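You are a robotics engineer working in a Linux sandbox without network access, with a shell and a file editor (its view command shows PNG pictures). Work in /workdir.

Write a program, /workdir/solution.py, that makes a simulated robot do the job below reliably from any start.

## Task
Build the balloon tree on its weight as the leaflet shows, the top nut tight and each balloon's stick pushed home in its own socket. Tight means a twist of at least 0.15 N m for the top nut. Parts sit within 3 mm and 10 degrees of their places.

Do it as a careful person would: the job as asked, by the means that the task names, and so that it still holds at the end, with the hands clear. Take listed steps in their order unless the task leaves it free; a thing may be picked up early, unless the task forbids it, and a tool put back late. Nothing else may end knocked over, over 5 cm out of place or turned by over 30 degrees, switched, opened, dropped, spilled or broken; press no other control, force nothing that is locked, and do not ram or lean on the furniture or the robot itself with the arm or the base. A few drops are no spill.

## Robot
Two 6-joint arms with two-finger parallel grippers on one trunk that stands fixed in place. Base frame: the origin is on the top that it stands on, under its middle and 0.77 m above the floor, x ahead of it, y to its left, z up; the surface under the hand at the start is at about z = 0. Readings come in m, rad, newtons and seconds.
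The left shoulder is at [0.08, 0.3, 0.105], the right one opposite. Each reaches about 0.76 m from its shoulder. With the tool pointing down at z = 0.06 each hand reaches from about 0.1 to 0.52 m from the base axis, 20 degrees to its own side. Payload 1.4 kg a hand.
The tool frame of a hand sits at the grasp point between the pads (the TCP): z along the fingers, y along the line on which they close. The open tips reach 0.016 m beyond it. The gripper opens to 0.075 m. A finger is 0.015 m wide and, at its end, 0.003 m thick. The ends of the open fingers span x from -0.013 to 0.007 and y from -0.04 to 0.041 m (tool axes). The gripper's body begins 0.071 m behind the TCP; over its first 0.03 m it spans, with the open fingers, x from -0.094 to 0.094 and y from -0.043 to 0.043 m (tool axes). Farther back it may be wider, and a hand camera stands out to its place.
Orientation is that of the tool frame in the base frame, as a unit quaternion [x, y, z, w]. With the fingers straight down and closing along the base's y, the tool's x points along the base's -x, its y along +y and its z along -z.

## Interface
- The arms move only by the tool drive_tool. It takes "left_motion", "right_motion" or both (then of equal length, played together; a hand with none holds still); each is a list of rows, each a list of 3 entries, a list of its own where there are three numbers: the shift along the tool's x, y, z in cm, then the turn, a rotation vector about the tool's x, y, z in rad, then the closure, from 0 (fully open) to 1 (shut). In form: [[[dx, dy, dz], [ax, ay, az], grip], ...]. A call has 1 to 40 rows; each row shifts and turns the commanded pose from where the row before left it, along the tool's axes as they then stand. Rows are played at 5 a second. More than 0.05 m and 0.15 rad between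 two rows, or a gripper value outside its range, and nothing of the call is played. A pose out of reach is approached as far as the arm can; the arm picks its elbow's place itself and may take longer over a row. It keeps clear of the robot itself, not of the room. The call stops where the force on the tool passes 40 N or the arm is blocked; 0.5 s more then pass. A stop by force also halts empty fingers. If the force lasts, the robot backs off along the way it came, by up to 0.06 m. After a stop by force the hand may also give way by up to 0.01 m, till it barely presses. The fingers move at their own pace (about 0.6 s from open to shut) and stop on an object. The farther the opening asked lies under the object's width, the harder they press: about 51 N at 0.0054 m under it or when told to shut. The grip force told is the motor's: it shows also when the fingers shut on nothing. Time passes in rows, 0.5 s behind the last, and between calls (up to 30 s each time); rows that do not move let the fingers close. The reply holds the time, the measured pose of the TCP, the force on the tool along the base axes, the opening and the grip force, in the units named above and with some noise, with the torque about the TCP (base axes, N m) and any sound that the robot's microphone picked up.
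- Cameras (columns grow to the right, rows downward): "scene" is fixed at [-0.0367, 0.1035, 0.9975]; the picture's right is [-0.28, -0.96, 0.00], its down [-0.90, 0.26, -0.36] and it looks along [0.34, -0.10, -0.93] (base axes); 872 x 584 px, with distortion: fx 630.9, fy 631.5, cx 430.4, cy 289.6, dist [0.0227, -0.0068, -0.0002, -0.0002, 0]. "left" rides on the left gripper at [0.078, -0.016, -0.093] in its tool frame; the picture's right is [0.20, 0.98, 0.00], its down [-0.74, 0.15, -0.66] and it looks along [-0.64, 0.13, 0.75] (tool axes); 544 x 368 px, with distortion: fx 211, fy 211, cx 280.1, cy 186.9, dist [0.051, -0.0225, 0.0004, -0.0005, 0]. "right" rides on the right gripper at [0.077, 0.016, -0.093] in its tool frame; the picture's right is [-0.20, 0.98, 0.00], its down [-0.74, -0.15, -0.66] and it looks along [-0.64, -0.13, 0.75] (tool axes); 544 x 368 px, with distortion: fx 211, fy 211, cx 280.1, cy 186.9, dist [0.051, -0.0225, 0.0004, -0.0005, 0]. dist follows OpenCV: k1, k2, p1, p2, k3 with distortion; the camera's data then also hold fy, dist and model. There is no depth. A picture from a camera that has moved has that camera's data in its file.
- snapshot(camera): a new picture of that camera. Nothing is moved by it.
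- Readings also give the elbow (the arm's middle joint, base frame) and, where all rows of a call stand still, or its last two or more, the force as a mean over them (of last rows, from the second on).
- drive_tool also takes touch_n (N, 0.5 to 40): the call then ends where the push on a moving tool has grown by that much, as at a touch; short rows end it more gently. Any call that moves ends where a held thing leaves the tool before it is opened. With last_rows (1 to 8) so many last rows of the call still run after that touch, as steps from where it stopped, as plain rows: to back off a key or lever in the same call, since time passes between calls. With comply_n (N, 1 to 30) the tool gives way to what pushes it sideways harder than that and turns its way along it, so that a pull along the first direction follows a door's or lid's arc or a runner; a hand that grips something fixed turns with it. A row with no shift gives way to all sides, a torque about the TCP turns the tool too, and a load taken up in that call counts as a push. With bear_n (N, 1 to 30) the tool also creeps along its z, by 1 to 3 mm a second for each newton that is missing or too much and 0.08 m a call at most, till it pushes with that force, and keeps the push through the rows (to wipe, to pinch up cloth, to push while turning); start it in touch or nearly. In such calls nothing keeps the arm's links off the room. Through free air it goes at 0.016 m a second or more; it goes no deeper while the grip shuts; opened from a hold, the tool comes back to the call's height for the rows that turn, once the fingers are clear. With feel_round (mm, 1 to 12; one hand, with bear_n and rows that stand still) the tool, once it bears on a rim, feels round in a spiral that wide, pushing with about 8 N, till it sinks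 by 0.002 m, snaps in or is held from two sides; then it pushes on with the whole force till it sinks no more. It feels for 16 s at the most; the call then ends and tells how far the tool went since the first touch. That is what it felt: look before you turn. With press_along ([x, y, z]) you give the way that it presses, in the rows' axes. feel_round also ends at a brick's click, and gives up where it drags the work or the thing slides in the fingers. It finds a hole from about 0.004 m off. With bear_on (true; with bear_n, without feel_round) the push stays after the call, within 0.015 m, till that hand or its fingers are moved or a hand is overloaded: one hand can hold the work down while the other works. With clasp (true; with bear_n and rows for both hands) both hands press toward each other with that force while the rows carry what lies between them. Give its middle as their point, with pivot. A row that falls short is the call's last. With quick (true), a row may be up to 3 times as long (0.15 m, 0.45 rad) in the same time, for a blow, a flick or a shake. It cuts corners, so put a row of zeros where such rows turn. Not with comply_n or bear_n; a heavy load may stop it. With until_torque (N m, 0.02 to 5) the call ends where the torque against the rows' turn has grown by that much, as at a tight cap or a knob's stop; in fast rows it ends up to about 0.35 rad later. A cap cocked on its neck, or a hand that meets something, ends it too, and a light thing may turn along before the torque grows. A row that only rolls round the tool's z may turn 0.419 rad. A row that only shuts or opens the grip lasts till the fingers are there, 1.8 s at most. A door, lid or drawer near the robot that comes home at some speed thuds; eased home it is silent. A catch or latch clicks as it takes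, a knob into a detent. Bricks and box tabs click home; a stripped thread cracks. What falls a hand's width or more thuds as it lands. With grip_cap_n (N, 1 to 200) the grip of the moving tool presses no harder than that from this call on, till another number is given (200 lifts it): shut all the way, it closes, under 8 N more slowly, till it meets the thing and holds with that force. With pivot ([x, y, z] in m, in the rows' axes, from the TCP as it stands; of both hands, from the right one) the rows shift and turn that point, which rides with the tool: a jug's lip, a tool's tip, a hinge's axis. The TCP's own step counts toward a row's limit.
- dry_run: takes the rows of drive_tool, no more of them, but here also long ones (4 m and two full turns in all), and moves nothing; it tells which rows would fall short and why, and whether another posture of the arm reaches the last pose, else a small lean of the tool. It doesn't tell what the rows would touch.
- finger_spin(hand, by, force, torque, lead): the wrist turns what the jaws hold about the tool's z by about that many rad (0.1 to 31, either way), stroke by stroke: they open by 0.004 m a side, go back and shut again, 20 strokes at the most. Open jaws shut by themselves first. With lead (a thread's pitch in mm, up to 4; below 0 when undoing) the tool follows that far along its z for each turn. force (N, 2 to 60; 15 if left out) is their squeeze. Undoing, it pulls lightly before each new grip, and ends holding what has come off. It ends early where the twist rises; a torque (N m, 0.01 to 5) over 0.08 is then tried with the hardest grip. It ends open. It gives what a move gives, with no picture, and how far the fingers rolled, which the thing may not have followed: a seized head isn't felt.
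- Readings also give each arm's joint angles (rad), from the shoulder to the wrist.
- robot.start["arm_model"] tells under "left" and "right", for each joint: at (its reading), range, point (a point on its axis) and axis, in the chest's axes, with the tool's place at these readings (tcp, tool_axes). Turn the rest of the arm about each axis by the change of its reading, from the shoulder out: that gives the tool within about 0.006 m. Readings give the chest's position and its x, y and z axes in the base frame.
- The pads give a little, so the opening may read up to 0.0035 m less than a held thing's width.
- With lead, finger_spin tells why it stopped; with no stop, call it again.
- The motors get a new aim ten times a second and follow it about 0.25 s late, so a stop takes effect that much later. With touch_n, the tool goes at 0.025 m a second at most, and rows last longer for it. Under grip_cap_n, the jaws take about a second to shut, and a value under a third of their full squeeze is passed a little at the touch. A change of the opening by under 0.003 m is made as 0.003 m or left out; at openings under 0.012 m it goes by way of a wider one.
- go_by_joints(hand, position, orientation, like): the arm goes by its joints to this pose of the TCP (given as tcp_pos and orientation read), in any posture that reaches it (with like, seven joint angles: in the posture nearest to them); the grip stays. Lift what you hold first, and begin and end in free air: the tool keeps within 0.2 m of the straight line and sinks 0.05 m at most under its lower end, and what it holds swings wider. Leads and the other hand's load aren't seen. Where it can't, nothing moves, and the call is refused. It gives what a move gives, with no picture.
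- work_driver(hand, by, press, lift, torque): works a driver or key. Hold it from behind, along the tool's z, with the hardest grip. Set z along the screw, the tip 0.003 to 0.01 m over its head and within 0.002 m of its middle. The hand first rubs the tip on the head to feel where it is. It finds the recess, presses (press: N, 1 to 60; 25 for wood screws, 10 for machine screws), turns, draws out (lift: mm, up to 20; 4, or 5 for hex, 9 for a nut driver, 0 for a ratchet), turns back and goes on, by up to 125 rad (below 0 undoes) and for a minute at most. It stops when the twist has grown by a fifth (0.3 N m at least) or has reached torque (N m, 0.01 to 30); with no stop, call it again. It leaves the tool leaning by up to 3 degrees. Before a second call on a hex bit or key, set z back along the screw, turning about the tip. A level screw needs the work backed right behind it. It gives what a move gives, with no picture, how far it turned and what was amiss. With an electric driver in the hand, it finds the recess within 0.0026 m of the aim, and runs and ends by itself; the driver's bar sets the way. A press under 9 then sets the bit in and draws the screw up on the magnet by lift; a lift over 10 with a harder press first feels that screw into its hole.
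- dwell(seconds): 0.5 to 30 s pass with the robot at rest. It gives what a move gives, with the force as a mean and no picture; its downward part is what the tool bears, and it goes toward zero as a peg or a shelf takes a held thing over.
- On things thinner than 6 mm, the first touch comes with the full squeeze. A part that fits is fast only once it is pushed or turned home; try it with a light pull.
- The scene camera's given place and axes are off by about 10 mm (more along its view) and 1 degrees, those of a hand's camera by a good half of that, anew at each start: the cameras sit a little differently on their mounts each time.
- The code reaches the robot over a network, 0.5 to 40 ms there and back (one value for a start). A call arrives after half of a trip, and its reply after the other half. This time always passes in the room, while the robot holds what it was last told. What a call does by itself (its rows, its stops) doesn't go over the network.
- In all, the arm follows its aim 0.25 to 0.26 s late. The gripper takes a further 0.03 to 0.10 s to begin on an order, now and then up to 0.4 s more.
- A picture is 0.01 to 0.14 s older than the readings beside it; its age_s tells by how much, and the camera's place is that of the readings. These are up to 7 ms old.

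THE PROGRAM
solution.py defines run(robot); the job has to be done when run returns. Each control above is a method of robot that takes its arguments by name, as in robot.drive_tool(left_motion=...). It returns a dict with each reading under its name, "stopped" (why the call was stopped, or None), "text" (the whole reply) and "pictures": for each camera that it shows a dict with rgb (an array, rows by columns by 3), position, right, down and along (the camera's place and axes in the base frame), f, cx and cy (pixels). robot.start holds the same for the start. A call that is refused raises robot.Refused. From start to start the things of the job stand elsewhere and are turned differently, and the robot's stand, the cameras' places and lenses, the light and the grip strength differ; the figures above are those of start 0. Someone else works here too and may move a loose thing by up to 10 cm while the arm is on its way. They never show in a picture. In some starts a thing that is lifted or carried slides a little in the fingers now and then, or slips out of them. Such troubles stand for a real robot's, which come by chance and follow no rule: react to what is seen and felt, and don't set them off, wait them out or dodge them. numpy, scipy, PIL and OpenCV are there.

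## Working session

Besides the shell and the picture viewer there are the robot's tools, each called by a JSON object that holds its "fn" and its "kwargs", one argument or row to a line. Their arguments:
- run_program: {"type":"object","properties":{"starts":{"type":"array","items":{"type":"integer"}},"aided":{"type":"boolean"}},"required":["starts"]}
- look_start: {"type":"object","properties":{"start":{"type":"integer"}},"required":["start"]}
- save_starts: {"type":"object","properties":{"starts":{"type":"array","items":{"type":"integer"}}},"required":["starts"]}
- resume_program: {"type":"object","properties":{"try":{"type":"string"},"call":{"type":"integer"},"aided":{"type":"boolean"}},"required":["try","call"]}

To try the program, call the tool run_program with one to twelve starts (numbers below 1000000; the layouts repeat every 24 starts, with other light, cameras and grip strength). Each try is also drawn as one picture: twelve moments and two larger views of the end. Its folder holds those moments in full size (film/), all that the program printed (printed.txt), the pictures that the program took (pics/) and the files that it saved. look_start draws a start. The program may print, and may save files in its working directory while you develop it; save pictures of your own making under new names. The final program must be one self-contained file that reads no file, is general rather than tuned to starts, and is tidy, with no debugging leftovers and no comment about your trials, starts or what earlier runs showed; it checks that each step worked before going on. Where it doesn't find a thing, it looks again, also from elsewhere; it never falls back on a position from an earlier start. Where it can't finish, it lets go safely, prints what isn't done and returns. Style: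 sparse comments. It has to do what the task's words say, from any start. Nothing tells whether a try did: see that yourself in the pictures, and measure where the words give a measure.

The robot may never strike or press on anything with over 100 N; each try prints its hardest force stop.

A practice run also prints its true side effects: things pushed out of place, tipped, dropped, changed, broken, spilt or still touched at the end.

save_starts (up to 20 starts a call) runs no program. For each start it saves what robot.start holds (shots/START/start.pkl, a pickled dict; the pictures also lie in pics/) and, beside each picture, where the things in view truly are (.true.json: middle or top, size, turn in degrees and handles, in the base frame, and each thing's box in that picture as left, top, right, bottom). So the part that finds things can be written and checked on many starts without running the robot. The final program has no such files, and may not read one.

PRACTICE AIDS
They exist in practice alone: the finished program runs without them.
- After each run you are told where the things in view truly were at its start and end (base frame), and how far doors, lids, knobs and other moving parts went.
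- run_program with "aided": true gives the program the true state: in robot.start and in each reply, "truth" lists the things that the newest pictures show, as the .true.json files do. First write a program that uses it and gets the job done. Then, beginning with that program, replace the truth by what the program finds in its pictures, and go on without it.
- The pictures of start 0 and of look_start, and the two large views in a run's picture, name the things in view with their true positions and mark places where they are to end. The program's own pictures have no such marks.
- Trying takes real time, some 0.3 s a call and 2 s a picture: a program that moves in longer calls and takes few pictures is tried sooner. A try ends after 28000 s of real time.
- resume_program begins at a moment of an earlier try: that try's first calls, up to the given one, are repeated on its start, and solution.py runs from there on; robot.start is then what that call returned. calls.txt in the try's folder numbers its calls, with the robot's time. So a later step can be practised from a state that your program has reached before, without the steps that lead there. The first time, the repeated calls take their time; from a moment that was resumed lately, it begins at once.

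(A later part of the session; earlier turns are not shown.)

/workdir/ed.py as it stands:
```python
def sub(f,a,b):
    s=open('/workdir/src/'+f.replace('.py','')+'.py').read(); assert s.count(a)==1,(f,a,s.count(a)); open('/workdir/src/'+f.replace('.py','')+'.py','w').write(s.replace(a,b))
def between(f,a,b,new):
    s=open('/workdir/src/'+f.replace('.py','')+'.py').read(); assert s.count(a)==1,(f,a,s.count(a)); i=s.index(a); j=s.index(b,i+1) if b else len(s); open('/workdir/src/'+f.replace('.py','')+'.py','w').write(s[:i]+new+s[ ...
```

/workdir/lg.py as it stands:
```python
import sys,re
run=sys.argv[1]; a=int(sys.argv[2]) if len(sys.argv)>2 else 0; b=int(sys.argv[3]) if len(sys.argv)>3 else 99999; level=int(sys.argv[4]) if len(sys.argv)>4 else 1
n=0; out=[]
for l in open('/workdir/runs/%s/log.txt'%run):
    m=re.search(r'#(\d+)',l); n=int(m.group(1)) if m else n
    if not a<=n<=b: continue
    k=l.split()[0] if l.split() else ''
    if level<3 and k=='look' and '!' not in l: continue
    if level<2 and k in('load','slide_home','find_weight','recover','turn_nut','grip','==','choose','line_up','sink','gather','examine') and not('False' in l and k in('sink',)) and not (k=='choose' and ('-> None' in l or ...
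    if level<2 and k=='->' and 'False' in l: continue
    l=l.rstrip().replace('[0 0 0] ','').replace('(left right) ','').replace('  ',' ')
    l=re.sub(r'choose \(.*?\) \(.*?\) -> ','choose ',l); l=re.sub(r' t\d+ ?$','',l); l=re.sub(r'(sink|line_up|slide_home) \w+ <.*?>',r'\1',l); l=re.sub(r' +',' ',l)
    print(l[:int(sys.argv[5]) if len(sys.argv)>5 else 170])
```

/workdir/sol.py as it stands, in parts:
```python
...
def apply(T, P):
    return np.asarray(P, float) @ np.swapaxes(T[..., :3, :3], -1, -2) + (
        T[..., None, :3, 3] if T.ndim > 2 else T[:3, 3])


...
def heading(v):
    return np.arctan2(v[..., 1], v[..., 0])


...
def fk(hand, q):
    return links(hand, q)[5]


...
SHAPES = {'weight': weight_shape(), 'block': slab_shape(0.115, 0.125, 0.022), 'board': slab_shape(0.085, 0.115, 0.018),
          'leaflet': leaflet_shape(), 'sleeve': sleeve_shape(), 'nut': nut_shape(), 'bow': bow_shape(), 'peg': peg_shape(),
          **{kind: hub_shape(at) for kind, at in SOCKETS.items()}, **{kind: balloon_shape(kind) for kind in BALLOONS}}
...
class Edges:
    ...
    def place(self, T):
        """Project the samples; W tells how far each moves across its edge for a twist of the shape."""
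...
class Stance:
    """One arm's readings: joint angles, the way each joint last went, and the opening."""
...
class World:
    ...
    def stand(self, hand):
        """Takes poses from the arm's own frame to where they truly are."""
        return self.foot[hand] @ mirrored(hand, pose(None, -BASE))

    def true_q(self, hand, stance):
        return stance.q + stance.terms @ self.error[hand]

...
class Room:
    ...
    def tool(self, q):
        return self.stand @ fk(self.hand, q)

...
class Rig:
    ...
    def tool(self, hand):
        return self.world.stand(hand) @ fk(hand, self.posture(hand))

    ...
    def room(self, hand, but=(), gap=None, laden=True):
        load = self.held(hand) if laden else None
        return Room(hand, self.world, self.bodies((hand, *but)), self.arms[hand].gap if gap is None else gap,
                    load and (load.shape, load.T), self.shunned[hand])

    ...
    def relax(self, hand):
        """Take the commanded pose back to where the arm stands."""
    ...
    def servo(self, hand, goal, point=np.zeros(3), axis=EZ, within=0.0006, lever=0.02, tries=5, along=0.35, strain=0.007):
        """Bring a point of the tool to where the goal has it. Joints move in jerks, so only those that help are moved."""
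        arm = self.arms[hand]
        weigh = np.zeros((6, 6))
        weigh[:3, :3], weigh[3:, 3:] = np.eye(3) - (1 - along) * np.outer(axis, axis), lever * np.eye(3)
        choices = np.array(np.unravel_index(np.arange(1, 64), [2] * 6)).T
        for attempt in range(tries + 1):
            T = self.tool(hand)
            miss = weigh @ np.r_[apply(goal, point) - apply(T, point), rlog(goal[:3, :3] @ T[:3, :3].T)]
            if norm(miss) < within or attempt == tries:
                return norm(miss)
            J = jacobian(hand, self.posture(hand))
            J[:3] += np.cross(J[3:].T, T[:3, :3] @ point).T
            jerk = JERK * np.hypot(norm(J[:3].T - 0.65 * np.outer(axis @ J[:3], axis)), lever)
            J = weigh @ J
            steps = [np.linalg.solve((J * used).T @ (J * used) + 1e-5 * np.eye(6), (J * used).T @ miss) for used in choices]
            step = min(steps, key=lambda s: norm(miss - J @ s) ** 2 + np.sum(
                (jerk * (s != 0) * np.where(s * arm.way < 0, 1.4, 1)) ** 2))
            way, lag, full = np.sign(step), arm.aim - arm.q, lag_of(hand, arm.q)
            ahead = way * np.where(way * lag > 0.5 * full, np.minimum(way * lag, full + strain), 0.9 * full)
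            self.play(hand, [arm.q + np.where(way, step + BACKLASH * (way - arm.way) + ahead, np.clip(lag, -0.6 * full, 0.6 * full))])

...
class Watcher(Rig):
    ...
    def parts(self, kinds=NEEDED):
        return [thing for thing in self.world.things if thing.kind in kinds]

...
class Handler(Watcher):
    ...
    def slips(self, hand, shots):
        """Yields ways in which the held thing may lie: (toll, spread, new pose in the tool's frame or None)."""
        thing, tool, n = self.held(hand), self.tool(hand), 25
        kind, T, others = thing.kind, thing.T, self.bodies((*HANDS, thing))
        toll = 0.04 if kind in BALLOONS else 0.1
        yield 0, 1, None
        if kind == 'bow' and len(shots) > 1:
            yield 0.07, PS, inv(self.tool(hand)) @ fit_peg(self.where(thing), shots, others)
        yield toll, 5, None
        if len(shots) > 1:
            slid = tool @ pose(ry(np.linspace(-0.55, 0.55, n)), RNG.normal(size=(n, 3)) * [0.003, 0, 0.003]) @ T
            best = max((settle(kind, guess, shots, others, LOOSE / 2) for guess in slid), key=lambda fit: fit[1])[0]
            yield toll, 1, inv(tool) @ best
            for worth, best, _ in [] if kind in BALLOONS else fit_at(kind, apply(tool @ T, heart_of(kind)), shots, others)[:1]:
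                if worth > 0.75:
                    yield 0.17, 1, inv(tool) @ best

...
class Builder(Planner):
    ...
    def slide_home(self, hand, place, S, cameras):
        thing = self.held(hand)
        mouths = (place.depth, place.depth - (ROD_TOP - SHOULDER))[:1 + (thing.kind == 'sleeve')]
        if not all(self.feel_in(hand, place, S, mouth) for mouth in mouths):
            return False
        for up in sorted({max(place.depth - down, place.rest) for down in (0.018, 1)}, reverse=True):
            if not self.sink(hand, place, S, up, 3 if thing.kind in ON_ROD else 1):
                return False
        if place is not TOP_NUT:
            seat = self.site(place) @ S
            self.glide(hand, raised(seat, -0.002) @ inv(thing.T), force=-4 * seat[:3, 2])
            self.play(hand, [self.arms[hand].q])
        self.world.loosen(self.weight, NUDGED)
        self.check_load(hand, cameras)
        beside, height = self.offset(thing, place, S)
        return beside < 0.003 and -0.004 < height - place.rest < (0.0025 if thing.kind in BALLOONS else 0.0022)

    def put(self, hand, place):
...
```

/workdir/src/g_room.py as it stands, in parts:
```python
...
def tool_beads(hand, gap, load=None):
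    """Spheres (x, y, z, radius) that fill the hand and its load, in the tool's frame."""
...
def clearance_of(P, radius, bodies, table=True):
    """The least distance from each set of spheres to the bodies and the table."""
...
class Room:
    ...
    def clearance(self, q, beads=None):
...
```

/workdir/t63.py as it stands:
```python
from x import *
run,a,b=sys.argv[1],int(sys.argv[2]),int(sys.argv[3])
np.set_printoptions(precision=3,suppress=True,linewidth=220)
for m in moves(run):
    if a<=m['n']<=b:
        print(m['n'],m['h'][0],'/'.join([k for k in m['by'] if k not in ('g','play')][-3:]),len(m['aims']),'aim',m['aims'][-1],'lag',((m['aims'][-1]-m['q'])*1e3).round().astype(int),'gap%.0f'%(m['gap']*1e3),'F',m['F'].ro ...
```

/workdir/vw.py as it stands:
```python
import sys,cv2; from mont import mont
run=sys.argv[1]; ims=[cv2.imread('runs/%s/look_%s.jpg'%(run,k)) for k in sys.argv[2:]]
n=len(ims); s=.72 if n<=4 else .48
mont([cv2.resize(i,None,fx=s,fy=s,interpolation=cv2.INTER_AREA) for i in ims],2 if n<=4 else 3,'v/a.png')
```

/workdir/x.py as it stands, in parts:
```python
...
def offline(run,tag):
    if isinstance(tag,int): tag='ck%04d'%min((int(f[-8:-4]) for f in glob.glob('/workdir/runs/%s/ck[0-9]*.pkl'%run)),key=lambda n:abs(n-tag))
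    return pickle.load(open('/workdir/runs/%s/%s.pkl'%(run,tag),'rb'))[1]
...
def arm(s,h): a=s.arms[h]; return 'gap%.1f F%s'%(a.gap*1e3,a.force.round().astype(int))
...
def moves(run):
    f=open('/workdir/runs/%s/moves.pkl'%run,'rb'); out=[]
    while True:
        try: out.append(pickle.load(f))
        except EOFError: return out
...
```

```bash
cd /workdir && python - <<'E'
from ed import *
sub('k_job',"PS = 1\n","")
sub('k_job',"yield 0.07, PS,","yield 0.07, 1,")
sub('m_build',"""        return beside < 0.003 and -0.004 < height - place.rest < (0.0025 if thing.kind in BALLOONS else 0.0022)
""","""        return beside < 0.003 and -0.004 < height - place.rest < {'bow': 0.004, **dict.fromkeys(BALLOONS, 0.0025)}.get(thing.kind, 0.0022)
""")
sub('h_arms',"""        for attempt in range(tries + 1):
            T = self.tool(hand)
""","""        for attempt in range(tries + 1):
            if abs(arm.aim - arm.q)[5] > 0.045:
                self.relax(hand)
            T = self.tool(hand)
""")
E
cat t99.py | head -20; for x in "65 165 185" "59 545 590" "61 84 100" "64 315 335"; do set -- $x; echo "--- $1"; python lg.py 042_start$1 $2 $3 3 170 | head -24; done
```

```text
from x import *
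for run in sorted(os.path.basename(d) for p in sys.argv[1:] for d in glob.glob('runs/%s_start*'%p)):
    M=moves(run)
    for h in HANDS:
        ms=[m for m in M if m['h']==h]; on=False
        for k,m in enumerate(ms):
            lag=m['aims'][-1]-m['q']; tz=np.array(m['M'])@fk(h,m['q'])[:3,2]
            bad=abs(lag[5])>0.036 and 'screw_nut' not in m['by'] and 'run_nut' not in m['by']
            if bad and not on:
                n=sum(1 for _ in __import__('itertools').takewhile(lambda x:abs((x['aims'][-1]-x['q'])[5])>0.03,ms[k:]))
                print(run,m['n'],h[0],'/'.join(m['by'][:3]),'lag6 %.0f tz %.2f'%(lag[5]*1e3,tz),'lasts',n,'gap %.0f'%(m['gap']*1e3))
                if n>2:
                    for x in ms[k-2:k+1]:
                        r=rows_between(h,[x['a0']]+list(x['aims']),1)
                        print('      ',x['n'],len(r),np.round(r[-1][0],2),np.round(r[-1][1],3),'lag6 %.0f'%((x['aims'][-1]-x['q'])[5]*1e3),'dq6 %.0f'%((x['q']-x['q0'])[5]*1e3))
            on=bad or on and abs(lag[5])>0.025
--- 65
 look #166 l+r: bow 161/0.47
 look #166 l+r: bow 159/0.47
 look #166 l+r: bow 161/0.45
 load bow moved [ 0.2 -0.2 0.4 -0.4 -2.2 2.8] gap4.8 F[-4 6 2]
== ck #167 t280 cpu 44 wall 344
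choose (<bow> bow left held/a164/z0 None (dome/a-36/z8 [232 54 287])) #167
hand_over left dome/a-36/z8 [232 54 287] #167
 look #169 l: bow 94/0.41 weight 119/0.66
 load bow moved [-0.4 -0.1 -0. 0.3 -1.1 0.1] gap4.8 F[-1 -1 -4]
 look #172 l+r: bow 161/0.46 weight 121/0.65
 look #172 l+r: bow 157/0.54 weight 121/0.65
 look #172 l+r: bow 155/0.63 weight 121/0.64
 load bow moved [-4.2 0.2 4.7 -9.4 4.3 12. ] gap4.8 F[ 0 -1 -5]
 look #174 l+r: bow 154/0.63 weight 121/0.66
 !! the right arm cannot reach there (in grip) #174
== ck (trouble) #175
recover #175
 locate weight -> False [204 -19 0] #180
== ck #181 t295 cpu 46 wall 361
choose (<bow> bow left held/a175/z0 None (dome/a-36/z8 [429 82 308])) #181
hand_over left dome/a-36/z8 [429 82 308] #181
 look #183 l: bow 90/0.62
 load bow moved [-0.5 0. 0.6 -0.2 0.1 0.4] gap4.8 F[-9 -2 -7]
--- 59
 look #546 l: purple 66/0.32 weight 229/0.62
 look #548 l: purple 62/0.32 weight 197/0.61
 look #550 l: purple 59/0.39 weight 173/0.57
 !! the fingers did not shut on the purple (in grip) #557
== ck (trouble) #557
recover #557
 locate weight -> False [202 -24 0] #562
== ck #563 t930 cpu 95 wall 1075
examine purple #564
 backed off left [-12. 4. 14.] #566
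 look #571 l+l: weight 455/0.64
 gather (. . .) {'purple': 1} False -> purple[193 128 5]/t1/1.49 missing {} #572
 look #572 l+l: purple 204/0.63 weight 455/0.65
== ck #573 t952 cpu 97 wall 1090
choose (<left purple heart> purple left stick/a-35/z41 [194 128 5] None) #574
take left purple stick/a-35/z41 [194 128 5] 6 #574
 look #578 l: purple 67/0.34 weight 225/0.63
 look #580 l: purple 62/0.32 weight 192/0.60
 look #582 l: purple 55/0.14! weight 166/0.55
 !! the purple is not where it was (in grip) #582
== ck (trouble) #583
recover #583
 locate weight -> False [202 -24 0] #588
== ck #589 t972 cpu 100 wall 1104
--- 61
 look #86 r+r:
 gather (. . .) {'sleeve': 1} False -> sleeve[ 472 -264 12]/t0/1.45 missing {} #87
 look #87 r+r: sleeve 163/0.68
== ck #88 t171 cpu 34 wall 235
choose (<lower sleeve> sleeve right body/a48/z4 [ 472 -264 12] None) #89
take right sleeve body/a48/z4 [ 472 -264 12] 200 #89
 look #92 r: sleeve 69/0.06! weight 86/0.53
 !! the sleeve is not where it was (in grip) #92
== ck (trouble) #93
recover #93
 locate weight -> False [265 39 0] #98
== ck #99 t185 cpu 35 wall 246
examine sleeve #100
--- 64
 look #317 r: sleeve 57/0.60
 look #319 r: sleeve 60/0.62
 !! the fingers did not shut on the sleeve (in grip) #324
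== ck (trouble) #324
recover #324
 locate weight -> False [305 -73 0] #329
== ck #330 t437 cpu 54 wall 450
examine sleeve #331
```

```bash
cd /workdir && export OMP_NUM_THREADS=1 && python t63.py 042_start59 550 557 | cut -c1-200; python lg.py 042_start59 583 625 3 170 | head -30;  python t63.py 042_start64 318 324 | cut -c1-200; python lg.py 042_start64 308 345 3 170; python vw.py 042_start59 548l 550l 580l 582l
```

```text
551 l grip/take/fetch 4 aim [ 1.571 -0.414  2.719  0.708  2.212 -1.834] lag [-17  12  23 -42 -19 -28] gap22 F [-3 -1  3]
552 l take/fetch/advance 1 aim [ 1.585 -0.39   2.705  0.709  2.265 -1.78 ] lag [ -6   8   8 -23  22   9] gap22 F [1 1 1]
553 l take/fetch/advance 1 aim [ 1.587 -0.419  2.705  0.724  2.268 -1.819] lag [ -1   0   8  -8  20 -17] gap22 F [-1 -3 -1]
554 l take/fetch/advance 1 aim [ 1.587 -0.419  2.705  0.724  2.268 -1.819] lag [ -3   2   8  -7  15 -11] gap13 F [ 0 -1  0]
555 l take/fetch/advance 1 aim [ 1.587 -0.419  2.705  0.724  2.268 -1.819] lag [ -3   2   8  -7  15 -11] gap22 F [1 1 0]
557 l grip/take/fetch 6 aim [ 1.788 -0.463  2.541  1.06   2.284 -1.556] lag [  8 -12 -14  14  20  17] gap22 F [ 2 -1 -4]
== ck (trouble) #583
recover #583
 locate weight -> False [202 -24 0] #588
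== ck #589 t972 cpu 100 wall 1104
examine purple #590
 backed off left [-36. 5. 48.] #592
 look #597 l+l: weight 276/0.63
 gather (. . .) {'purple': 1} False -> purple[195 128 5]/t1/1.43 missing {} #598
 look #598 l+l: purple 198/0.60 weight 276/0.64
== ck #599 t995 cpu 102 wall 1120
choose (<right purple heart> purple right body/a24/z106 [194 127 5] (stick/a84/z41 [371 19 212])) #600
take right purple body/a24/z106 [194 127 5] 6 #600
 look #604 r: purple 94/0.50
 look #606 r: purple 98/0.52
 grip right purple body/a24/z106 (right) 6 -> gap31.7 F[2 4 0] #610
draw_out True steps 4 [-0.1 0.7 16.6] gap31.7 F[4 8 3] #614
look #617 r: purple 116/0.56
load purple moved [-0.7 -0.1 0.3 -0.4 0.4 0.2] gap31.0 F[ -5 -10 -6]
fetched block 86/0.57 board 0/0.00
== ck #618 t1025 cpu 104 wall 1143
choose (<right purple heart> purple right held/a24/z0 None (stick/a84/z41 [372 18 212])) #618
hand_over right stick/a84/z41 [372 18 212] #618
 look #620 r: purple 118/0.61 weight 192/0.64
 load purple moved [ 0.2 -0.2 -0.4 -0.1 -0. -0.2] gap31.0 F[1 5 4]
 look #624 l+r: purple 208/0.63 weight 358/0.67
 look #624 l+r: purple 211/0.54 weight 358/0.67
 look #624 l+r: purple 214/0.61 weight 358/0.67
 load purple moved [ 0. -0.2 -0.2 -0. -0. 0. ] gap31.0 F[0 5 3]
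318 r grip/take/fetch 3 aim [-0.241 -0.154  2.291  0.949  1.764  1.167] lag [-11   9  16 -24  -6 -16] gap38 F [0 2 2]
320 r grip/take/fetch 3 aim [-0.261 -0.114  2.351  0.846  1.754  1.152] lag [-11  34  43 -78  -1  -8] gap37 F [-1  1 16]
321 r take/fetch/advance 1 aim [-0.254 -0.107  2.357  0.841  1.786  1.188] lag [ -4  40  49 -81  33  26] gap37 F [-1  0 19]
322 r take/fetch/advance 1 aim [-0.254 -0.081  2.318  0.868  1.795  1.197] lag [ -5  53  21 -66  41  30] gap37 F [-6  0 15]
323 r take/fetch/advance 1 aim [-0.254 -0.081  2.318  0.868  1.795  1.197] lag [ -4  53  21 -68  41  22] gap37 F [-7  1 15]
324 r grip/take/fetch 3 aim [-0.22  -0.179  2.214  1.049  1.762  1.209] lag [  7 -11 -20  19   9  14] gap38 F [-1 -1 -5]
 look #312 l+r: hub4 249/0.58 weight 433/0.57
 -> off [-0. -0.3 0.3 0. -0.2 -1.6] TRUE weight [305, -74, 64] y-179.0 t0 | hub4 [305, -74, 72] y-91.0 t0 cpu5
== ck #313 t420 cpu 53 wall 437
choose (<upper sleeve> sleeve right body/a11/z4 [ 276 -351 12] None) #314
take right sleeve body/a11/z4 [ 276 -351 12] 200 #314
 look #317 r: sleeve 57/0.60
 look #319 r: sleeve 60/0.62
 !! the fingers did not shut on the sleeve (in grip) #324
== ck (trouble) #324
recover #324
 locate weight -> False [305 -73 0] #329
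== ck #330 t437 cpu 54 wall 450
examine sleeve #331
 look #336 r+r: weight 38/0.23
 gather (. . .) {'sleeve': 1} False -> sleeve[ 275 -351 12]/t0/1.21 missing {} #337
 look #337 r+r: sleeve 149/0.63 weight 38/0.25
== ck #338 t449 cpu 56 wall 462
choose (<upper sleeve> sleeve right body/a-24/z0 [ 275 -351 12] None) #339
take right sleeve body/a-24/z0 [ 275 -351 12] 200 #339
 look #342 r: sleeve 50/0.55
 look #344 r: sleeve 52/0.58
```

View /workdir/v/a.png

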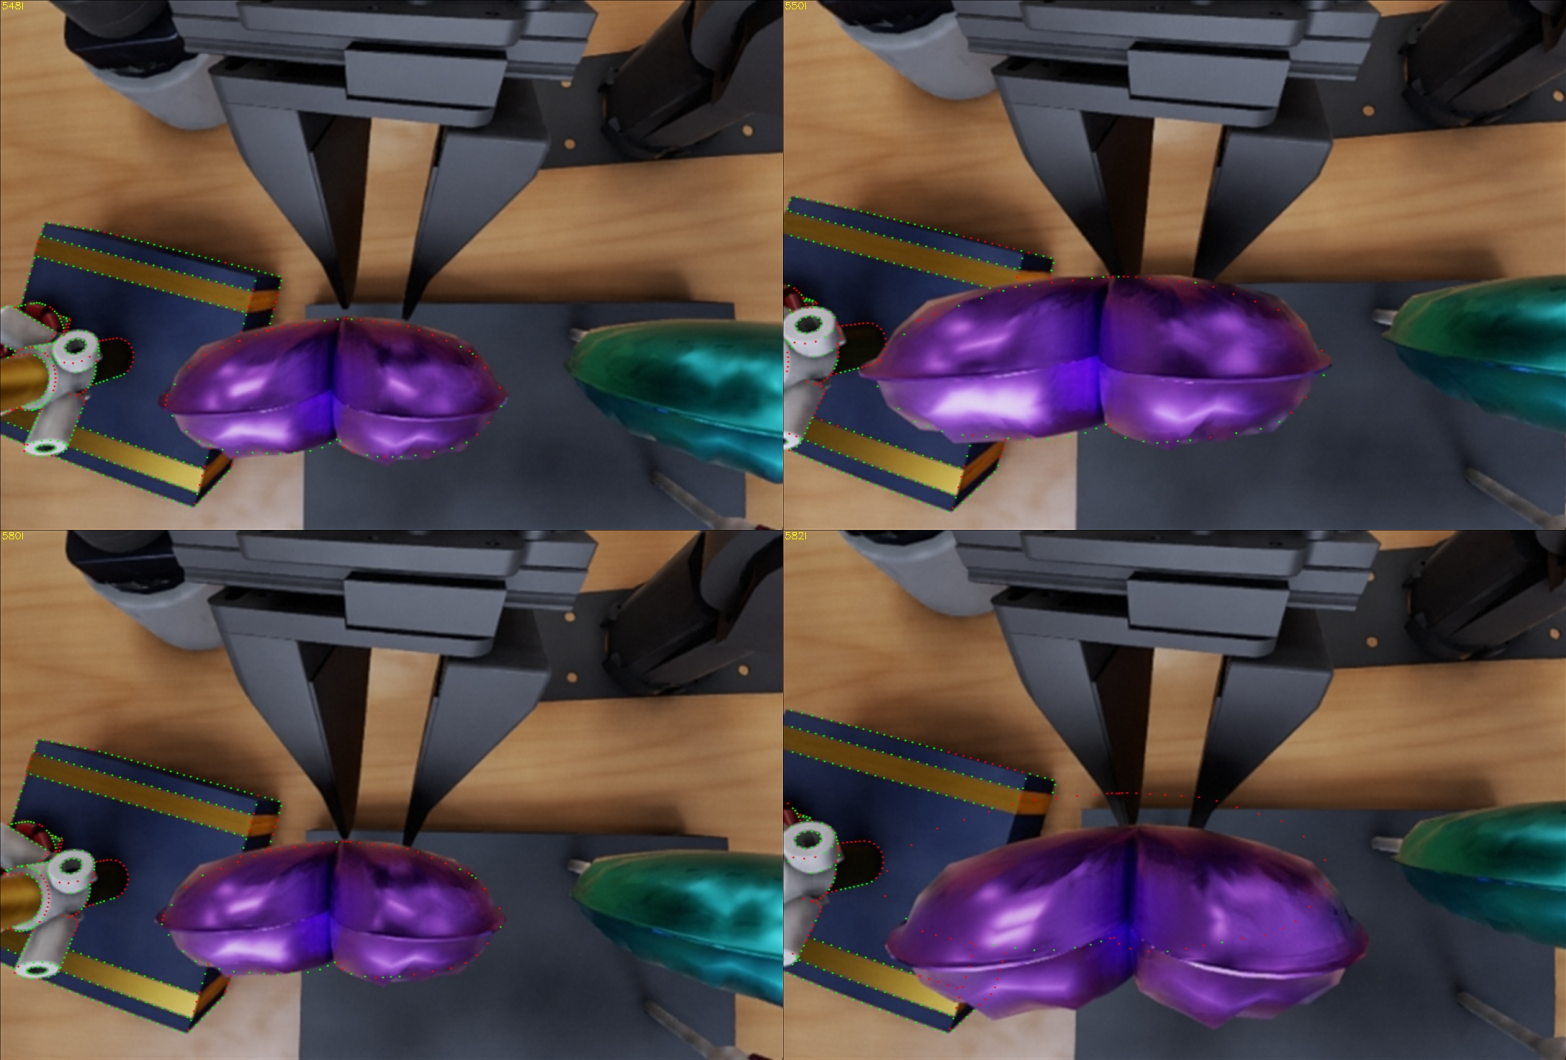

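```bash
cd /workdir && export OMP_NUM_THREADS=1 && cat src/i_plan.py | sed -n 1,135p; python vw.py 042_start64 317r 319r 342r 344r
```

```text
# ---------------------------------------------------------------- choosing grasps

APPROACH, LIFT, HOVER = 0.045, 0.035, 0.012


def symmetries(kind, any_spin=False):
    n = 16 if any_spin else SHAPES[kind].fold or 24
    turns = pose(rz(np.arange(n) * 2 * PI / n))
    return np.concatenate([turns, turns @ pose(rx(PI))]) if kind == 'sleeve' else turns


class Grasp:
    """G is the tool's pose in the thing's frame; the pads meet the thing at the origin of its frame 'spot'."""

    def __init__(self, name, spot, width, merit, G, slack=0.016, approach=APPROACH):
        self.name, self.spot, self.width, self.merit, self.G, self.slack = name, spot, width, merit, G, slack
        self.opening, self.approach = width + slack, approach

    def turned(self, S):
        return Grasp(self.name, S @ self.spot, self.width, self.merit, S @ self.G, self.slack, self.approach)

    def widened(self, more):
        return Grasp(self.name, self.spot, self.width, self.merit, self.G, self.slack + more, self.approach)

    def room_round(self, shape, backs):
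        """How near the open hand gets to the thing when it is drawn back by these distances."""
        B, way = tool_beads('left', self.opening), np.array([backed(self.G, back) for back in backs])
        return clearance_of(apply(way, B[:, :3]), B[:, 3], [(shape, np.eye(4))], False)

    def opens_round(self, shape):
        return self.room_round(shape, (0, 0.012, 0.03)).min() > 0.002

    def led_in(self, shape):
        """The same grasp, approached from where the thing is no longer between the fingers."""
        backs = APPROACH * np.array([1, 1.5, 2])
        self.approach = backs[np.argmax(np.r_[self.room_round(shape, backs[:2]) > self.slack / 2 + 0.002, True])]
        return self


def pinches(name, width, merit, heights, azimuths=(0,), depths=(0.002, 0.009), at=np.eye(4)):
    """Grasps across the z axis of a frame, from all sides."""
    return [Grasp(name, spot, width, merit - 12 * depth, spot @ pose(ry(PI + pitch)) @ pose(None, [0.002, 0, -depth]))
            for z in heights for azimuth in azimuths for spot in [at @ pose(rz(azimuth), [0, 0, z])]
            for pitch in np.arange(-15, 15) * PI / 15 for depth in depths]


def grasps(kind):
    shape = SHAPES[kind]
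    if hasattr(shape, 'grasps'):
        return shape.grasps
    if kind in BALLOONS:
        found = [grasp.widened(0.006) for grasp in pinches('body', 0.032, 0.3, [BELLY[kind] - 0.002], depths=(0.003,))]
        found += pinches('stick', 0.006, 0, (0.032, 0.041), np.arange(8) * PI / 8, (0.005, 0.0115))
        found += pinches('stick', 0.006, -0.2, (0.012, 0.022), np.arange(-1, 2) * PI / 12, (0.0115,))
    elif kind in SOCKETS:
        found = pinches('socket', 0.0142, 0, [-0.0075], np.arange(4) * PI / 2, (0.004, 0.009), SOCKETS[kind][0])
        found += pinches('body', 0.028, 0.2, [0.01]) if kind == 'hub2' else []
        found += pinches('faces', HUB, -0.2, [0], (0, PI), (0.005, 0.01), pose(rx(PI / 2), [0, 0, HUB / 2]))
    elif kind == 'bow':
        found = pinches('dome', 0.039, 0, [0.008], np.arange(4) * PI / 8, (0.004, 0.01))
        found += pinches('peg', 0.006, -0.2, [-0.0075], np.arange(4) * PI / 8, (0.0105,))
    elif kind == 'weight':
        found = pinches('rod', 0.0098, 0, (0.07, 0.085, 0.1), np.arange(4) * PI / 2, (-0.003,))
    else:
        width, length, off = (0.022, SLEEVE, 0.004) if kind == 'sleeve' else (0.0254, NUT, 0.009)
        found = pinches('body', width, 0, [0]) + pinches('body', width, -12 * off, (-off, off))
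        found += [g for g in pinches('faces', length, -0.4, [0], (0, PI), (0.008,), pose(rx(PI / 2))) if g.G[1, 2] > 0.99]
    G, B = np.array([g.G for g in found]), np.array([tool_beads('left', g.width) for g in found])
    fits = clearance_of(apply(G, B[..., :3]), B[..., 3], [(shape, np.eye(4))], False) > -0.0015
    shape.grasps = [grasp.led_in(shape) for grasp, ok in zip(found, fits) if ok and grasp.opens_round(shape)]
    return shape.grasps


def backed(T, distance):
    return T @ pose(None, [0, 0, -distance])


def raised(T, distance):
    return T @ pose(None, [0, 0, distance])


def ease_of(room, stages, leeway=0.0):
    """How comfortable runs of tool poses are, or -1; each stage is (poses, opening, clearance needed)."""
    solved = [room.solve(Ts) for Ts, _, _ in stages]
    margin = np.min([m for _, m in solved], 0) - 0.1 + 20 * leeway
    steady = np.max([np.abs(q - solved[0][0]).max(-1) for q, _ in solved], 0) < 1.1
    mishaps = room.mishaps(stages[0][0])
    spare = np.where((margin > 0) & steady & (mishaps < 2), 0.008, -1)
    for (q, _), (_, gap, need) in zip(solved, stages):
        i = np.flatnonzero(spare > 0)
        spare[i] = np.minimum(spare[i], room.clearance(q[i], tool_beads(room.hand, gap)) - need + leeway)
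    return np.where(spare > 0, (np.sqrt(np.clip(margin, 0, 0.3)) + 4 * np.sqrt(np.abs(spare))) / (1 + 3 * mishaps), -1)


def rated(room, poses, candidates, stages, leeway=0.0, skew=0.0):
    """For each grasp that works at one of the thing's poses, turned by skew about the pads: (ease, the best such pose)."""
    out = {}
    for sizes in {(grasp.width, grasp.approach) for grasp in candidates}:
        group = [grasp for grasp in candidates if (grasp.width, grasp.approach) == sizes]
        pads = (poses[:, None] @ np.array([grasp.spot for grasp in group]))[..., :3, 3]
        T = pose(rz(skew), pads - pads @ rz(skew).T) @ poses[:, None]
        G = np.tile([grasp.G for grasp in group], (len(poses), 1, 1))
        ease = ease_of(room, stages(T.reshape(-1, 4, 4), G, group[0]), leeway).reshape(len(poses), -1)
        out.update({g: (e.max() + g.merit, T[e.argmax(), k]) for k, (g, e) in enumerate(zip(group, ease.T)) if e.max() >= 0})
    return out


def taking(T, G, grasp, graze=0.0):
    """The stages of picking a thing up; the fingertips may graze what it lies on."""
    tools = T @ G
    return [(shifted(tools, graze * EZ), grasp.opening, 0.0015), (backed(tools, grasp.approach / 2), grasp.opening, 0.004),
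            (backed(tools, grasp.approach), grasp.opening, 0.006), (shifted(tools, LIFT * EZ), grasp.width, 0.003)]


def hand_room(hand, pairs):
    """For pairs of grasps, the first by this hand: how near the hands get while either comes or goes."""
    room = np.ones(len(pairs))
    for mover, order in ((hand, 1), (OTHER[hand], -1)):
        for widths in {(a.width, b.width) for a, b in pairs}:
            i = [k for k, (a, b) in enumerate(pairs) if (a.width, b.width) == widths and room[k] > 0]
            if i:
                moving, still = zip(*(pairs[k][::order] for k in i))
                T = inv(np.array([g.G for g in still])) @ np.array([g.G for g in moving])
                bodies = hand_bodies(np.eye(4), still[0].width)
                for gap, back in ((moving[0].width, 0), *((moving[0].opening, back) for back in (0, 0.012, 0.03))):
                    B = tool_beads(mover, gap)
                    room[i] = np.minimum(room[i], clearance_of(apply(backed(T, back), B[:, :3]), B[:, 3], bodies, False))
    return room


class Place:
    """Where a part belongs in the weight's frame, and how far above that (along its z) it starts to go in."""
```

View /workdir/v/a.png

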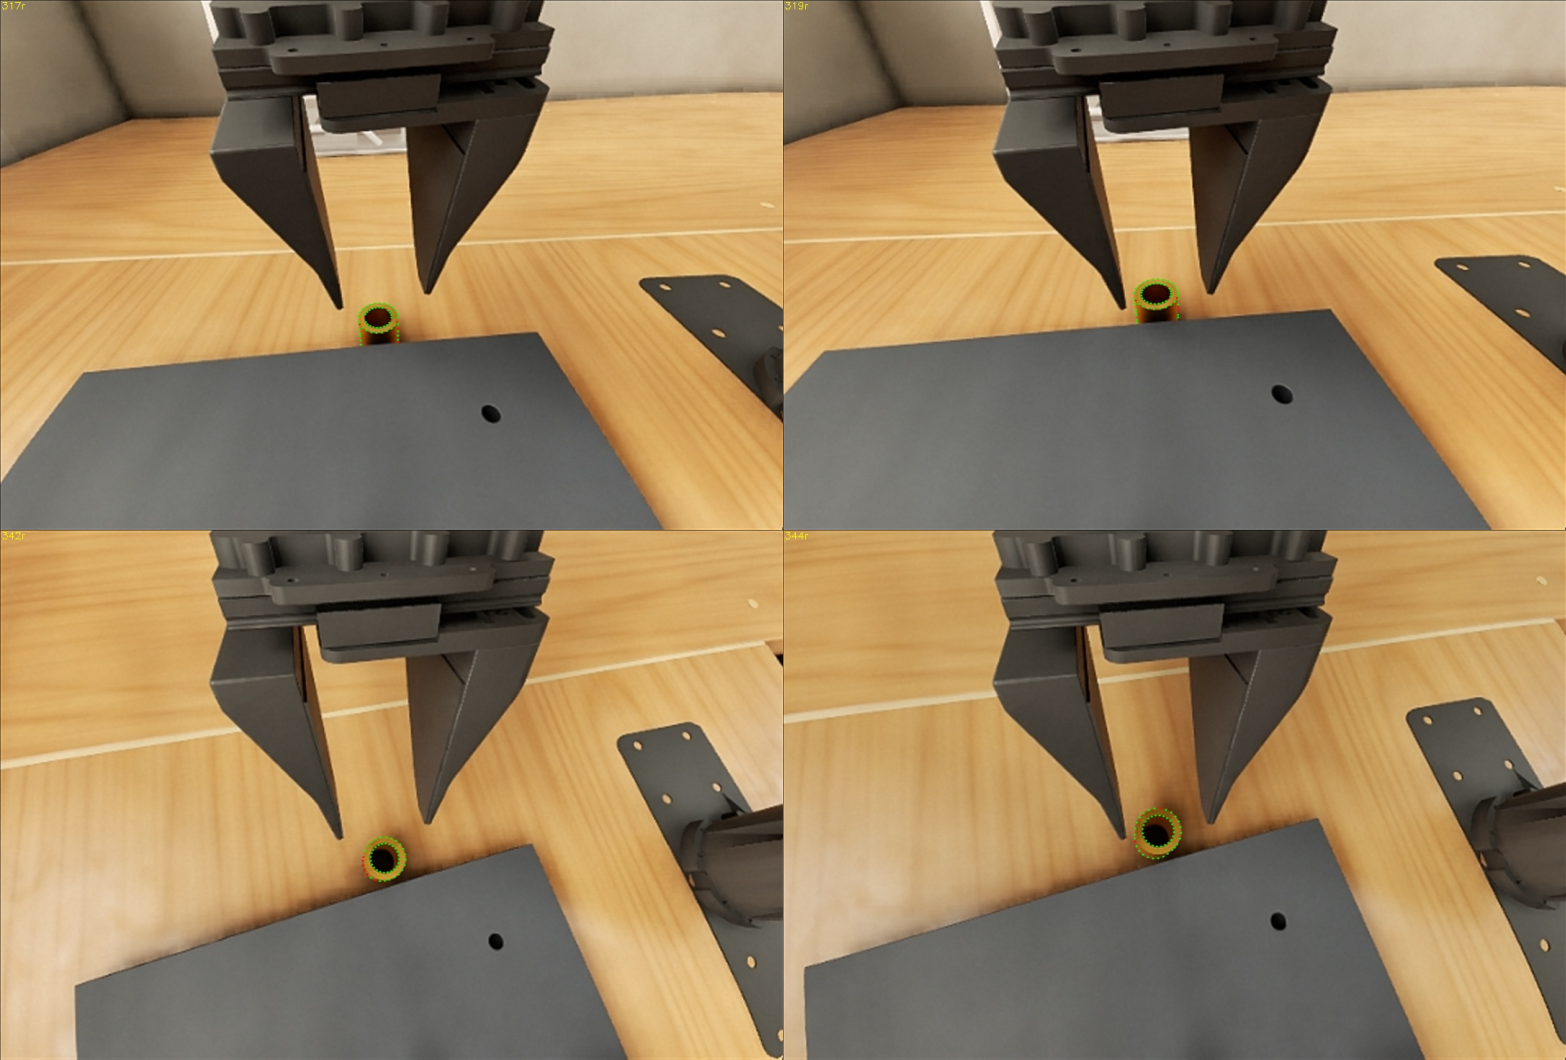

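```bash
cd /workdir && export OMP_NUM_THREADS=1 && cat > t108.py <<'E'
from x import *
PICS[0]=False; LOG[0]=open('/dev/null','w')
run='042_start64'; job=offline(run,338); h='right'
for t in job.world.things: t.shape=SHAPES[t.kind]
for m in moves(run):
    if 316<=m['n']<=323:
        way=np.clip(m['w0']+(m['q']-m['q0'])/.002,-1,1); q=job.world.true_q(h,Stance(h,m['q'],way,0)); T=job.world.stand(h)@fk(h,q)
        B=tool_beads(h,m['gap']); P=apply(T,B[:,:3])
        sl=[t for t in job.parts(['sleeve']) if t.parent is None][0]
        print(m['n'],(T[:3,3]*1e3).round(1),T[:3,2].round(2),'board %.1f sleeve %.1f table %.1f'%(1e3*clearance_of(P,B[:,3],[(job.board.shape,job.board.T)],False),1e3*clearance_of(P,B[:,3],[(sl.shape,sl.T)],False),1e3*(P[:,2]-B[:,3]).min()),'arm %.1f'%(1e3*job.room(h,(sl,)).clearance(q)[0]),m['F'].round(),m['M'])
print(sl.T[:3,3],job.board.T[:3,3],np.degrees(heading(job.board.T[:3,0])))
j0=offline(run,313); print(j0.board.T[:3,3],np.degrees(heading(j0.board.T[:3,0])),j0.board.sure)
E
python t108.py; cat src/g_room.py | sed -n 1,120p
```

```text
316 [ 271.3 -336.4   66.7] [ 0.03 -0.21 -0.98] board 31.7 sleeve 26.4 table 49.7 arm 31.8 [0. 1. 2.] [0.06, -0.06, 0.07]
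318 [ 270.6 -340.2   45.3] [ 0.02 -0.21 -0.98] board 10.1 sleeve 6.6 table 28.1 arm 10.3 [0. 2. 2.] [0.03, 0.07, -0.07]
320 [ 269.5 -342.5   34.6] [ 0.02 -0.2  -0.98] board -0.5 sleeve 3.6 table 17.5 arm 0.7 [-1.  1. 16.] [0.01, -0.15, -0.07]
321 [ 269.6 -342.4   34.3] [ 0.02 -0.2  -0.98] board -0.8 sleeve 3.5 table 17.2 arm 0.6 [-1. -0. 19.] [0.05, -0.28, 0.14]
322 [ 270.2 -342.6   34.4] [ 0.01 -0.2  -0.98] board -0.6 sleeve 4.0 table 17.1 arm 0.8 [-6.  0. 15.] [0.11, -0.36, 0.13]
323 [ 270.1 -342.3   34.3] [ 0.01 -0.19 -0.98] board -0.8 sleeve 3.9 table 17.0 arm 0.4 [-7.  1. 15.] [0.2, -0.44, 0.14]
[ 0.2751 -0.351   0.0116] [ 0.3019 -0.2501 -0.    ] -87.05223390701248
[ 0.3017 -0.2503 -0.    ] -87.03655900148031 True


# ---------------------------------------------------------------- keeping clear of things

def beads(a, b, n, radius):
    return np.c_[np.linspace(a, b, n), np.full(n, radius)]


def finger_beads():
    cuts = [(0.016, -0.005, 0.003), (0.011, -0.009, 0.003), (0.006, -0.013, 0.0037), (0, -0.018, 0.0045), (-0.006, -0.023, 0.006),
            (-0.013, -0.028, 0.008), (-0.021, -0.033, 0.0105), (-0.03, -0.04, 0.014), (-0.04, -0.047, 0.019), (-0.05, -0.058, 0.022)]
    out = [beads([-0.066, 0.005, -0.052], [-0.088, 0.005, -0.055], 3, 0.005)]
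    for z, back, thick in cuts:
        r = min(thick, 0.008) / 2
        out.append(beads([0.007 - r, r, min(z, 0.016 - r)], [back + 0.002, r, min(z, 0.016 - r)], 2 + int(-back / 0.014), r))
        if thick > 0.01:
            out.append([[0.007 - r, thick - r, z, r], [back / 2, thick * 0.7 - r, z, r]])
    return np.vstack(out)


FINGER_BEADS = finger_beads()
HAND_BEADS = np.vstack([beads([x, -0.048, -0.076], [x, 0.048, -0.076], 5, 0.014) for x in (0.002, -0.025, -0.055, -0.082)]
                       + [beads([-0.044, 0, -0.105], [-0.044, 0, -0.166], 3, 0.036)])
CAMERA_BEADS = np.vstack([beads([0.01, 0.005, -0.125], [0.062, 0.014, -0.108], 4, 0.011), [[0.084, 0.017, -0.101, 0.019]]])
LINK_BEADS = {1: beads([0, 0, 0.07], [0, 0, 0.264], 5, 0.046),
              2: np.vstack([beads([-0.06, 0, 0.07], [-0.06, 0, 0.21], 4, 0.038), [[-0.055, 0, 0.01, 0.052]]]),
              3: np.vstack([[[0, 0, 0, 0.04]], beads([-0.06, 0, 0.025], [-0.06, 0, 0.074], 2, 0.038)])}
FIXTURES = [(limb(drum(0.055, 0, 0.055, 0.09, 8) + [0.03, 0, 0], drum(0.03, 0, 0.03, 0.7, 8) + [0.01, 0, 0]), np.eye(4)),
            (limb(brick((-0.1, 0.7), (-0.95, -0.63), (0, 0.4))), np.eye(4)),
            (limb(brick((0.72, 1), (-1, 1), (0, 1))), np.eye(4))] + [
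            (limb(brick((0.02, 0.1), (y - 0.102, y + 0.102), (0, 0.02))), np.eye(4)) for y in (-0.3, 0.3)]
OTHER_FOOT = {hand: (limb(drum(0.085, 0, 0.085, 0.16, 12)), pose(None, [BASE[0], y, 0])) for hand, y in (('left', -0.3), ('right', 0.3))}


def shape_beads(shape):
    if not hasattr(shape, 'beads'):
        P = np.array(spread_out(np.vstack([shape.corners, shape.P]), 70))
        shape.beads = np.c_[P, np.zeros(len(P))]
    return shape.beads


def tool_beads(hand, gap, load=None):
    """Spheres (x, y, z, radius) that fill the hand and its load, in the tool's frame."""
    finger = FINGER_BEADS + [0, gap / 2, 0, 0]
    parts = [finger, finger * [1, -1, 1, 1], HAND_BEADS, CAMERA_BEADS * [1, -1 if hand == 'left' else 1, 1, 1]]
    if load is not None:
        shape, T = load
        parts.append(np.c_[apply(T, shape_beads(shape)[:, :3]), shape_beads(shape)[:, 3]])
    return np.vstack(parts)


def hand_bodies(tool, gap):
    return [(FINGER, T) for T in finger_poses(tool, gap)] + [(PALM, tool), (LINKS[5], tool)]


def arm_bodies(frames, gap):
    return hand_bodies(frames[5], gap) + list(zip(LINKS[:5], frames))


def clearance_of(P, radius, bodies, table=True):
    """The least distance from each set of spheres to the bodies and the table."""
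    flat = P.reshape(-1, 3)
    d = np.minimum(flat[:, 2], FAR) if table else np.full(len(flat), FAR)
    low, high = flat.min(0), flat.max(0)
    for shape, T in bodies:
        corners = apply(T, shape.corners)
        a, b = corners.min(0) - FAR, corners.max(0) + FAR
        if (a < high).all() and (b > low).all():
            i = np.flatnonzero((flat[:, 1] > a[1]) & (flat[:, 1] < b[1]) & (flat[:, 0] > a[0]) & (flat[:, 0] < b[0]) & (flat[:, 2] < b[2]))
            d[i] = np.minimum(d[i], shape.distance((flat[i] - T[:3, 3]) @ T[:3, :3]))
    return np.minimum((np.where(d < FAR - 1e-6, d, 1).reshape(P.shape[:-1]) - radius).min(-1), 0.06)


def posture_margin(q):
    """How far (rad, roughly) joint readings are from the joints' ends and from folding the arm onto itself."""
    reach = 0.02 + UPPER * np.sin(q[..., 1]) + (ry(q[..., 1] + q[..., 2]) @ FOREARM)[..., 0] + WRIST * np.sin(q[..., 1:4].sum(-1))
    ends = np.minimum(q - Q_LOW, Q_HIGH - q).min(-1)
    return np.min([ends, 4 * (reach - 0.095), 2.85 - q[..., 2], q[..., 2] - 0.5, 1.35 - np.abs(q[..., 4] - PI / 2)], 0)


class Room:
    """The obstacles for one arm; joint angles here are the true ones, not the readings."""

    def __init__(self, hand, world, bodies, gap, load=None, shunned=()):
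        self.hand, self.stand, self.bodies = hand, world.stand(hand), bodies + FIXTURES + [OTHER_FOOT[hand]]
        self.offset, self.beads, self.shunned = world.error[hand][:6], tool_beads(hand, gap, load), shunned

    def mishaps(self, T):
        """How often something has gone wrong near each of these tool poses."""
        return sum((norm(T[..., :3, 3] - bad[:3, 3]) < 0.02) & (np.sum(T[..., :3, :3] * bad[:3, :3], (-1, -2)) > 2.9) for bad in self.shunned)

    def margin(self, q):
        return posture_margin(q - self.offset)

    def solve(self, T):
        q, within = ik(self.hand, inv(self.stand) @ T)
        return q, np.where(within, self.margin(q), -1)

    def tool(self, q):
        return self.stand @ fk(self.hand, q)

    def clearance(self, q, beads=None):
        q, beads = np.atleast_2d(q), self.beads if beads is None else beads
        if not len(q):
            return np.zeros(0)
        frames = [self.stand @ F for F in links(self.hand, q)]
        hand = apply(frames[5], beads[:, :3])
        P = np.concatenate([hand] + [apply(frames[k], b[:, :3]) for k, b in LINK_BEADS.items()], 1)
        radius = np.concatenate([beads[:, 3]] + [b[:, 3] + 0.004 for b in LINK_BEADS.values()])
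        own = clearance_of((hand - frames[1][:, None, :3, 3]) @ frames[1][:, :3, :3], beads[:, 3], [(LINKS[1], np.eye(4))], False)
        base = (norm(hand[..., :2] - frames[0][:, None, :2, 3]) - beads[:, 3]).min(1) - 0.06
        return np.min([clearance_of(P, radius, self.bodies), own - 0.01, base], 0)

    def apart(self, q, other, other_q):
        """The least distance between this arm's links and any part of another arm."""
        frames = other.stand @ links(other.hand, other_q)
        P = np.vstack([apply(frames[5], other.beads[:, :3])] + [apply(frames[k], b[:, :3]) for k, b in LINK_BEADS.items()])
        radius = np.concatenate([other.beads[:, 3]] + [b[:, 3] for b in LINK_BEADS.values()])
        return clearance_of(P, radius, list(zip(LINKS[:5], self.stand @ links(self.hand, q))), False)
```

```bash
cd /workdir && cat runs/04[012]_start*/log.txt | grep -E "^\s*(take|hand_over)" | grep -o "stick/a-\?[0-9]*/z[0-9]*" | sed 's/a-/a/' | sort | uniq -c | sort -k1 -n -r | head -30; grep -h -E "^take .*stick/a-?(2|3|4)[0-9]/" -A5 runs/04[012]_start*/log.txt | grep -E "take|grip|!!" | cut -c1-120 | head -30
```

```text
     45 stick/a84/z41
     19 stick/a47/z32
     18 stick/a47/z41
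     13 stick/a84/z32
     12 stick/a72/z41
     12 stick/a59/z41
      7 stick/a179/z12
      5 stick/a72/z32
      5 stick/a168/z12
      5 stick/a156/z12
      4 stick/a59/z32
      4 stick/a131/z12
      3 stick/a96/z41
      3 stick/a35/z41
      2 stick/a96/z32
      2 stick/a95/z41
      2 stick/a95/z32
      2 stick/a119/z41
      2 stick/a108/z41
      1 stick/a35/z32
      1 stick/a35/z22
      1 stick/a179/z32
      1 stick/a168/z41
      1 stick/a168/z32
      1 stick/a156/z41
      1 stick/a144/z12
      1 stick/a131/z32
      1 stick/a119/z32
      1 stick/a119/z12
take left purple stick/a-35/z32 [203 158   5] 6 #511 t837
take left teal stick/a-47/z32 [494 262  26] 200 #797 t1225
  grip left teal stick/a-47/z32 [ 6 -2  1] (left) 200 -> gap4.6 F[ 6 -3  0] #806 t1238 
take left pink stick/a-47/z41 [263 307   5] 6 #843 t1286
  grip left pink stick/a-47/z41 [0 0 0] (left) 6 -> gap5.3 F[0 4 0] #852 t1304 
take left teal stick/a-47/z32 [194 266   5] 6 #914 t1388
  grip left teal stick/a-47/z32 [0 0 0] (left) 6 -> gap5.3 F[0 0 1] #922 t1402 
take left pink stick/a-47/z41 [331 158   5] 6 #775 t1138
    !! the fingers did not shut on the pink (in grip) #788 t1158
take left pink stick/a-47/z41 [330 147   6] 6 #804 t1184
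    !! the fingers did not shut on the pink (in grip) #816 t1199
take left teal stick/a-47/z32 [188 255   4] 6 #887 t1290
  grip left teal stick/a-47/z32 [0 0 0] (left) 6 -> gap5.1 F[ 2  3 -1] #897 t1310 
take right pink stick/a-35/z41 [341 174   5] 6 #862 t1288
  grip right pink stick/a-35/z41 [-1  0  0] (right) 6 -> gap5.3 F[1 3 0] #875 t1316 
take left teal stick/a-47/z32 [197 319   5] 6 #808 t1229
  grip left teal stick/a-47/z32 [0 0 0] (left) 6 -> gap4.3 F[ 0  4 -1] #817 t1245 
take left pink stick/a-47/z41 [269 355   5] 6 #901 t1351
  grip left pink stick/a-47/z41 [0 0 0] (left) 6 -> gap5.4 F[-1  1  2] #910 t1367 
take left pink stick/a-47/z41 [275 306   5] 6 #871 t1292
  grip left pink stick/a-47/z41 [0 0 0] (left) 6 -> gap5.5 F[1 4 0] #880 t1306 
take left teal stick/a-47/z32 [200 276   5] 6 #940 t1388
  grip left teal stick/a-47/z32 [0 0 0] (left) 6 -> gap5.3 F[ 2  4 -1] #948 t1404 
take left pink stick/a-47/z41 [348 161   5] 6 #854 t1238
  grip left pink stick/a-47/z41 [0 0 0] (left) 6 -> gap5.5 F[-4  3 10] #864 t1259 
take left pink stick/a-47/z41 [269 308   5] 6 #1092 t1514
  grip left pink stick/a-47/z41 [0 0 0] (left) 6 -> gap5.3 F[ 1  4 -1] #1100 t1530 
take left pink stick/a-47/z41 [345 128   5] 6 #887 t1314
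  grip left pink stick/a-47/z41 [1 0 0] (left) 6 -> gap5.4 F[3 1 0] #895 t1327 
take left pink stick/a-47/z41 [259 367   5] 6 #862 t1289
```

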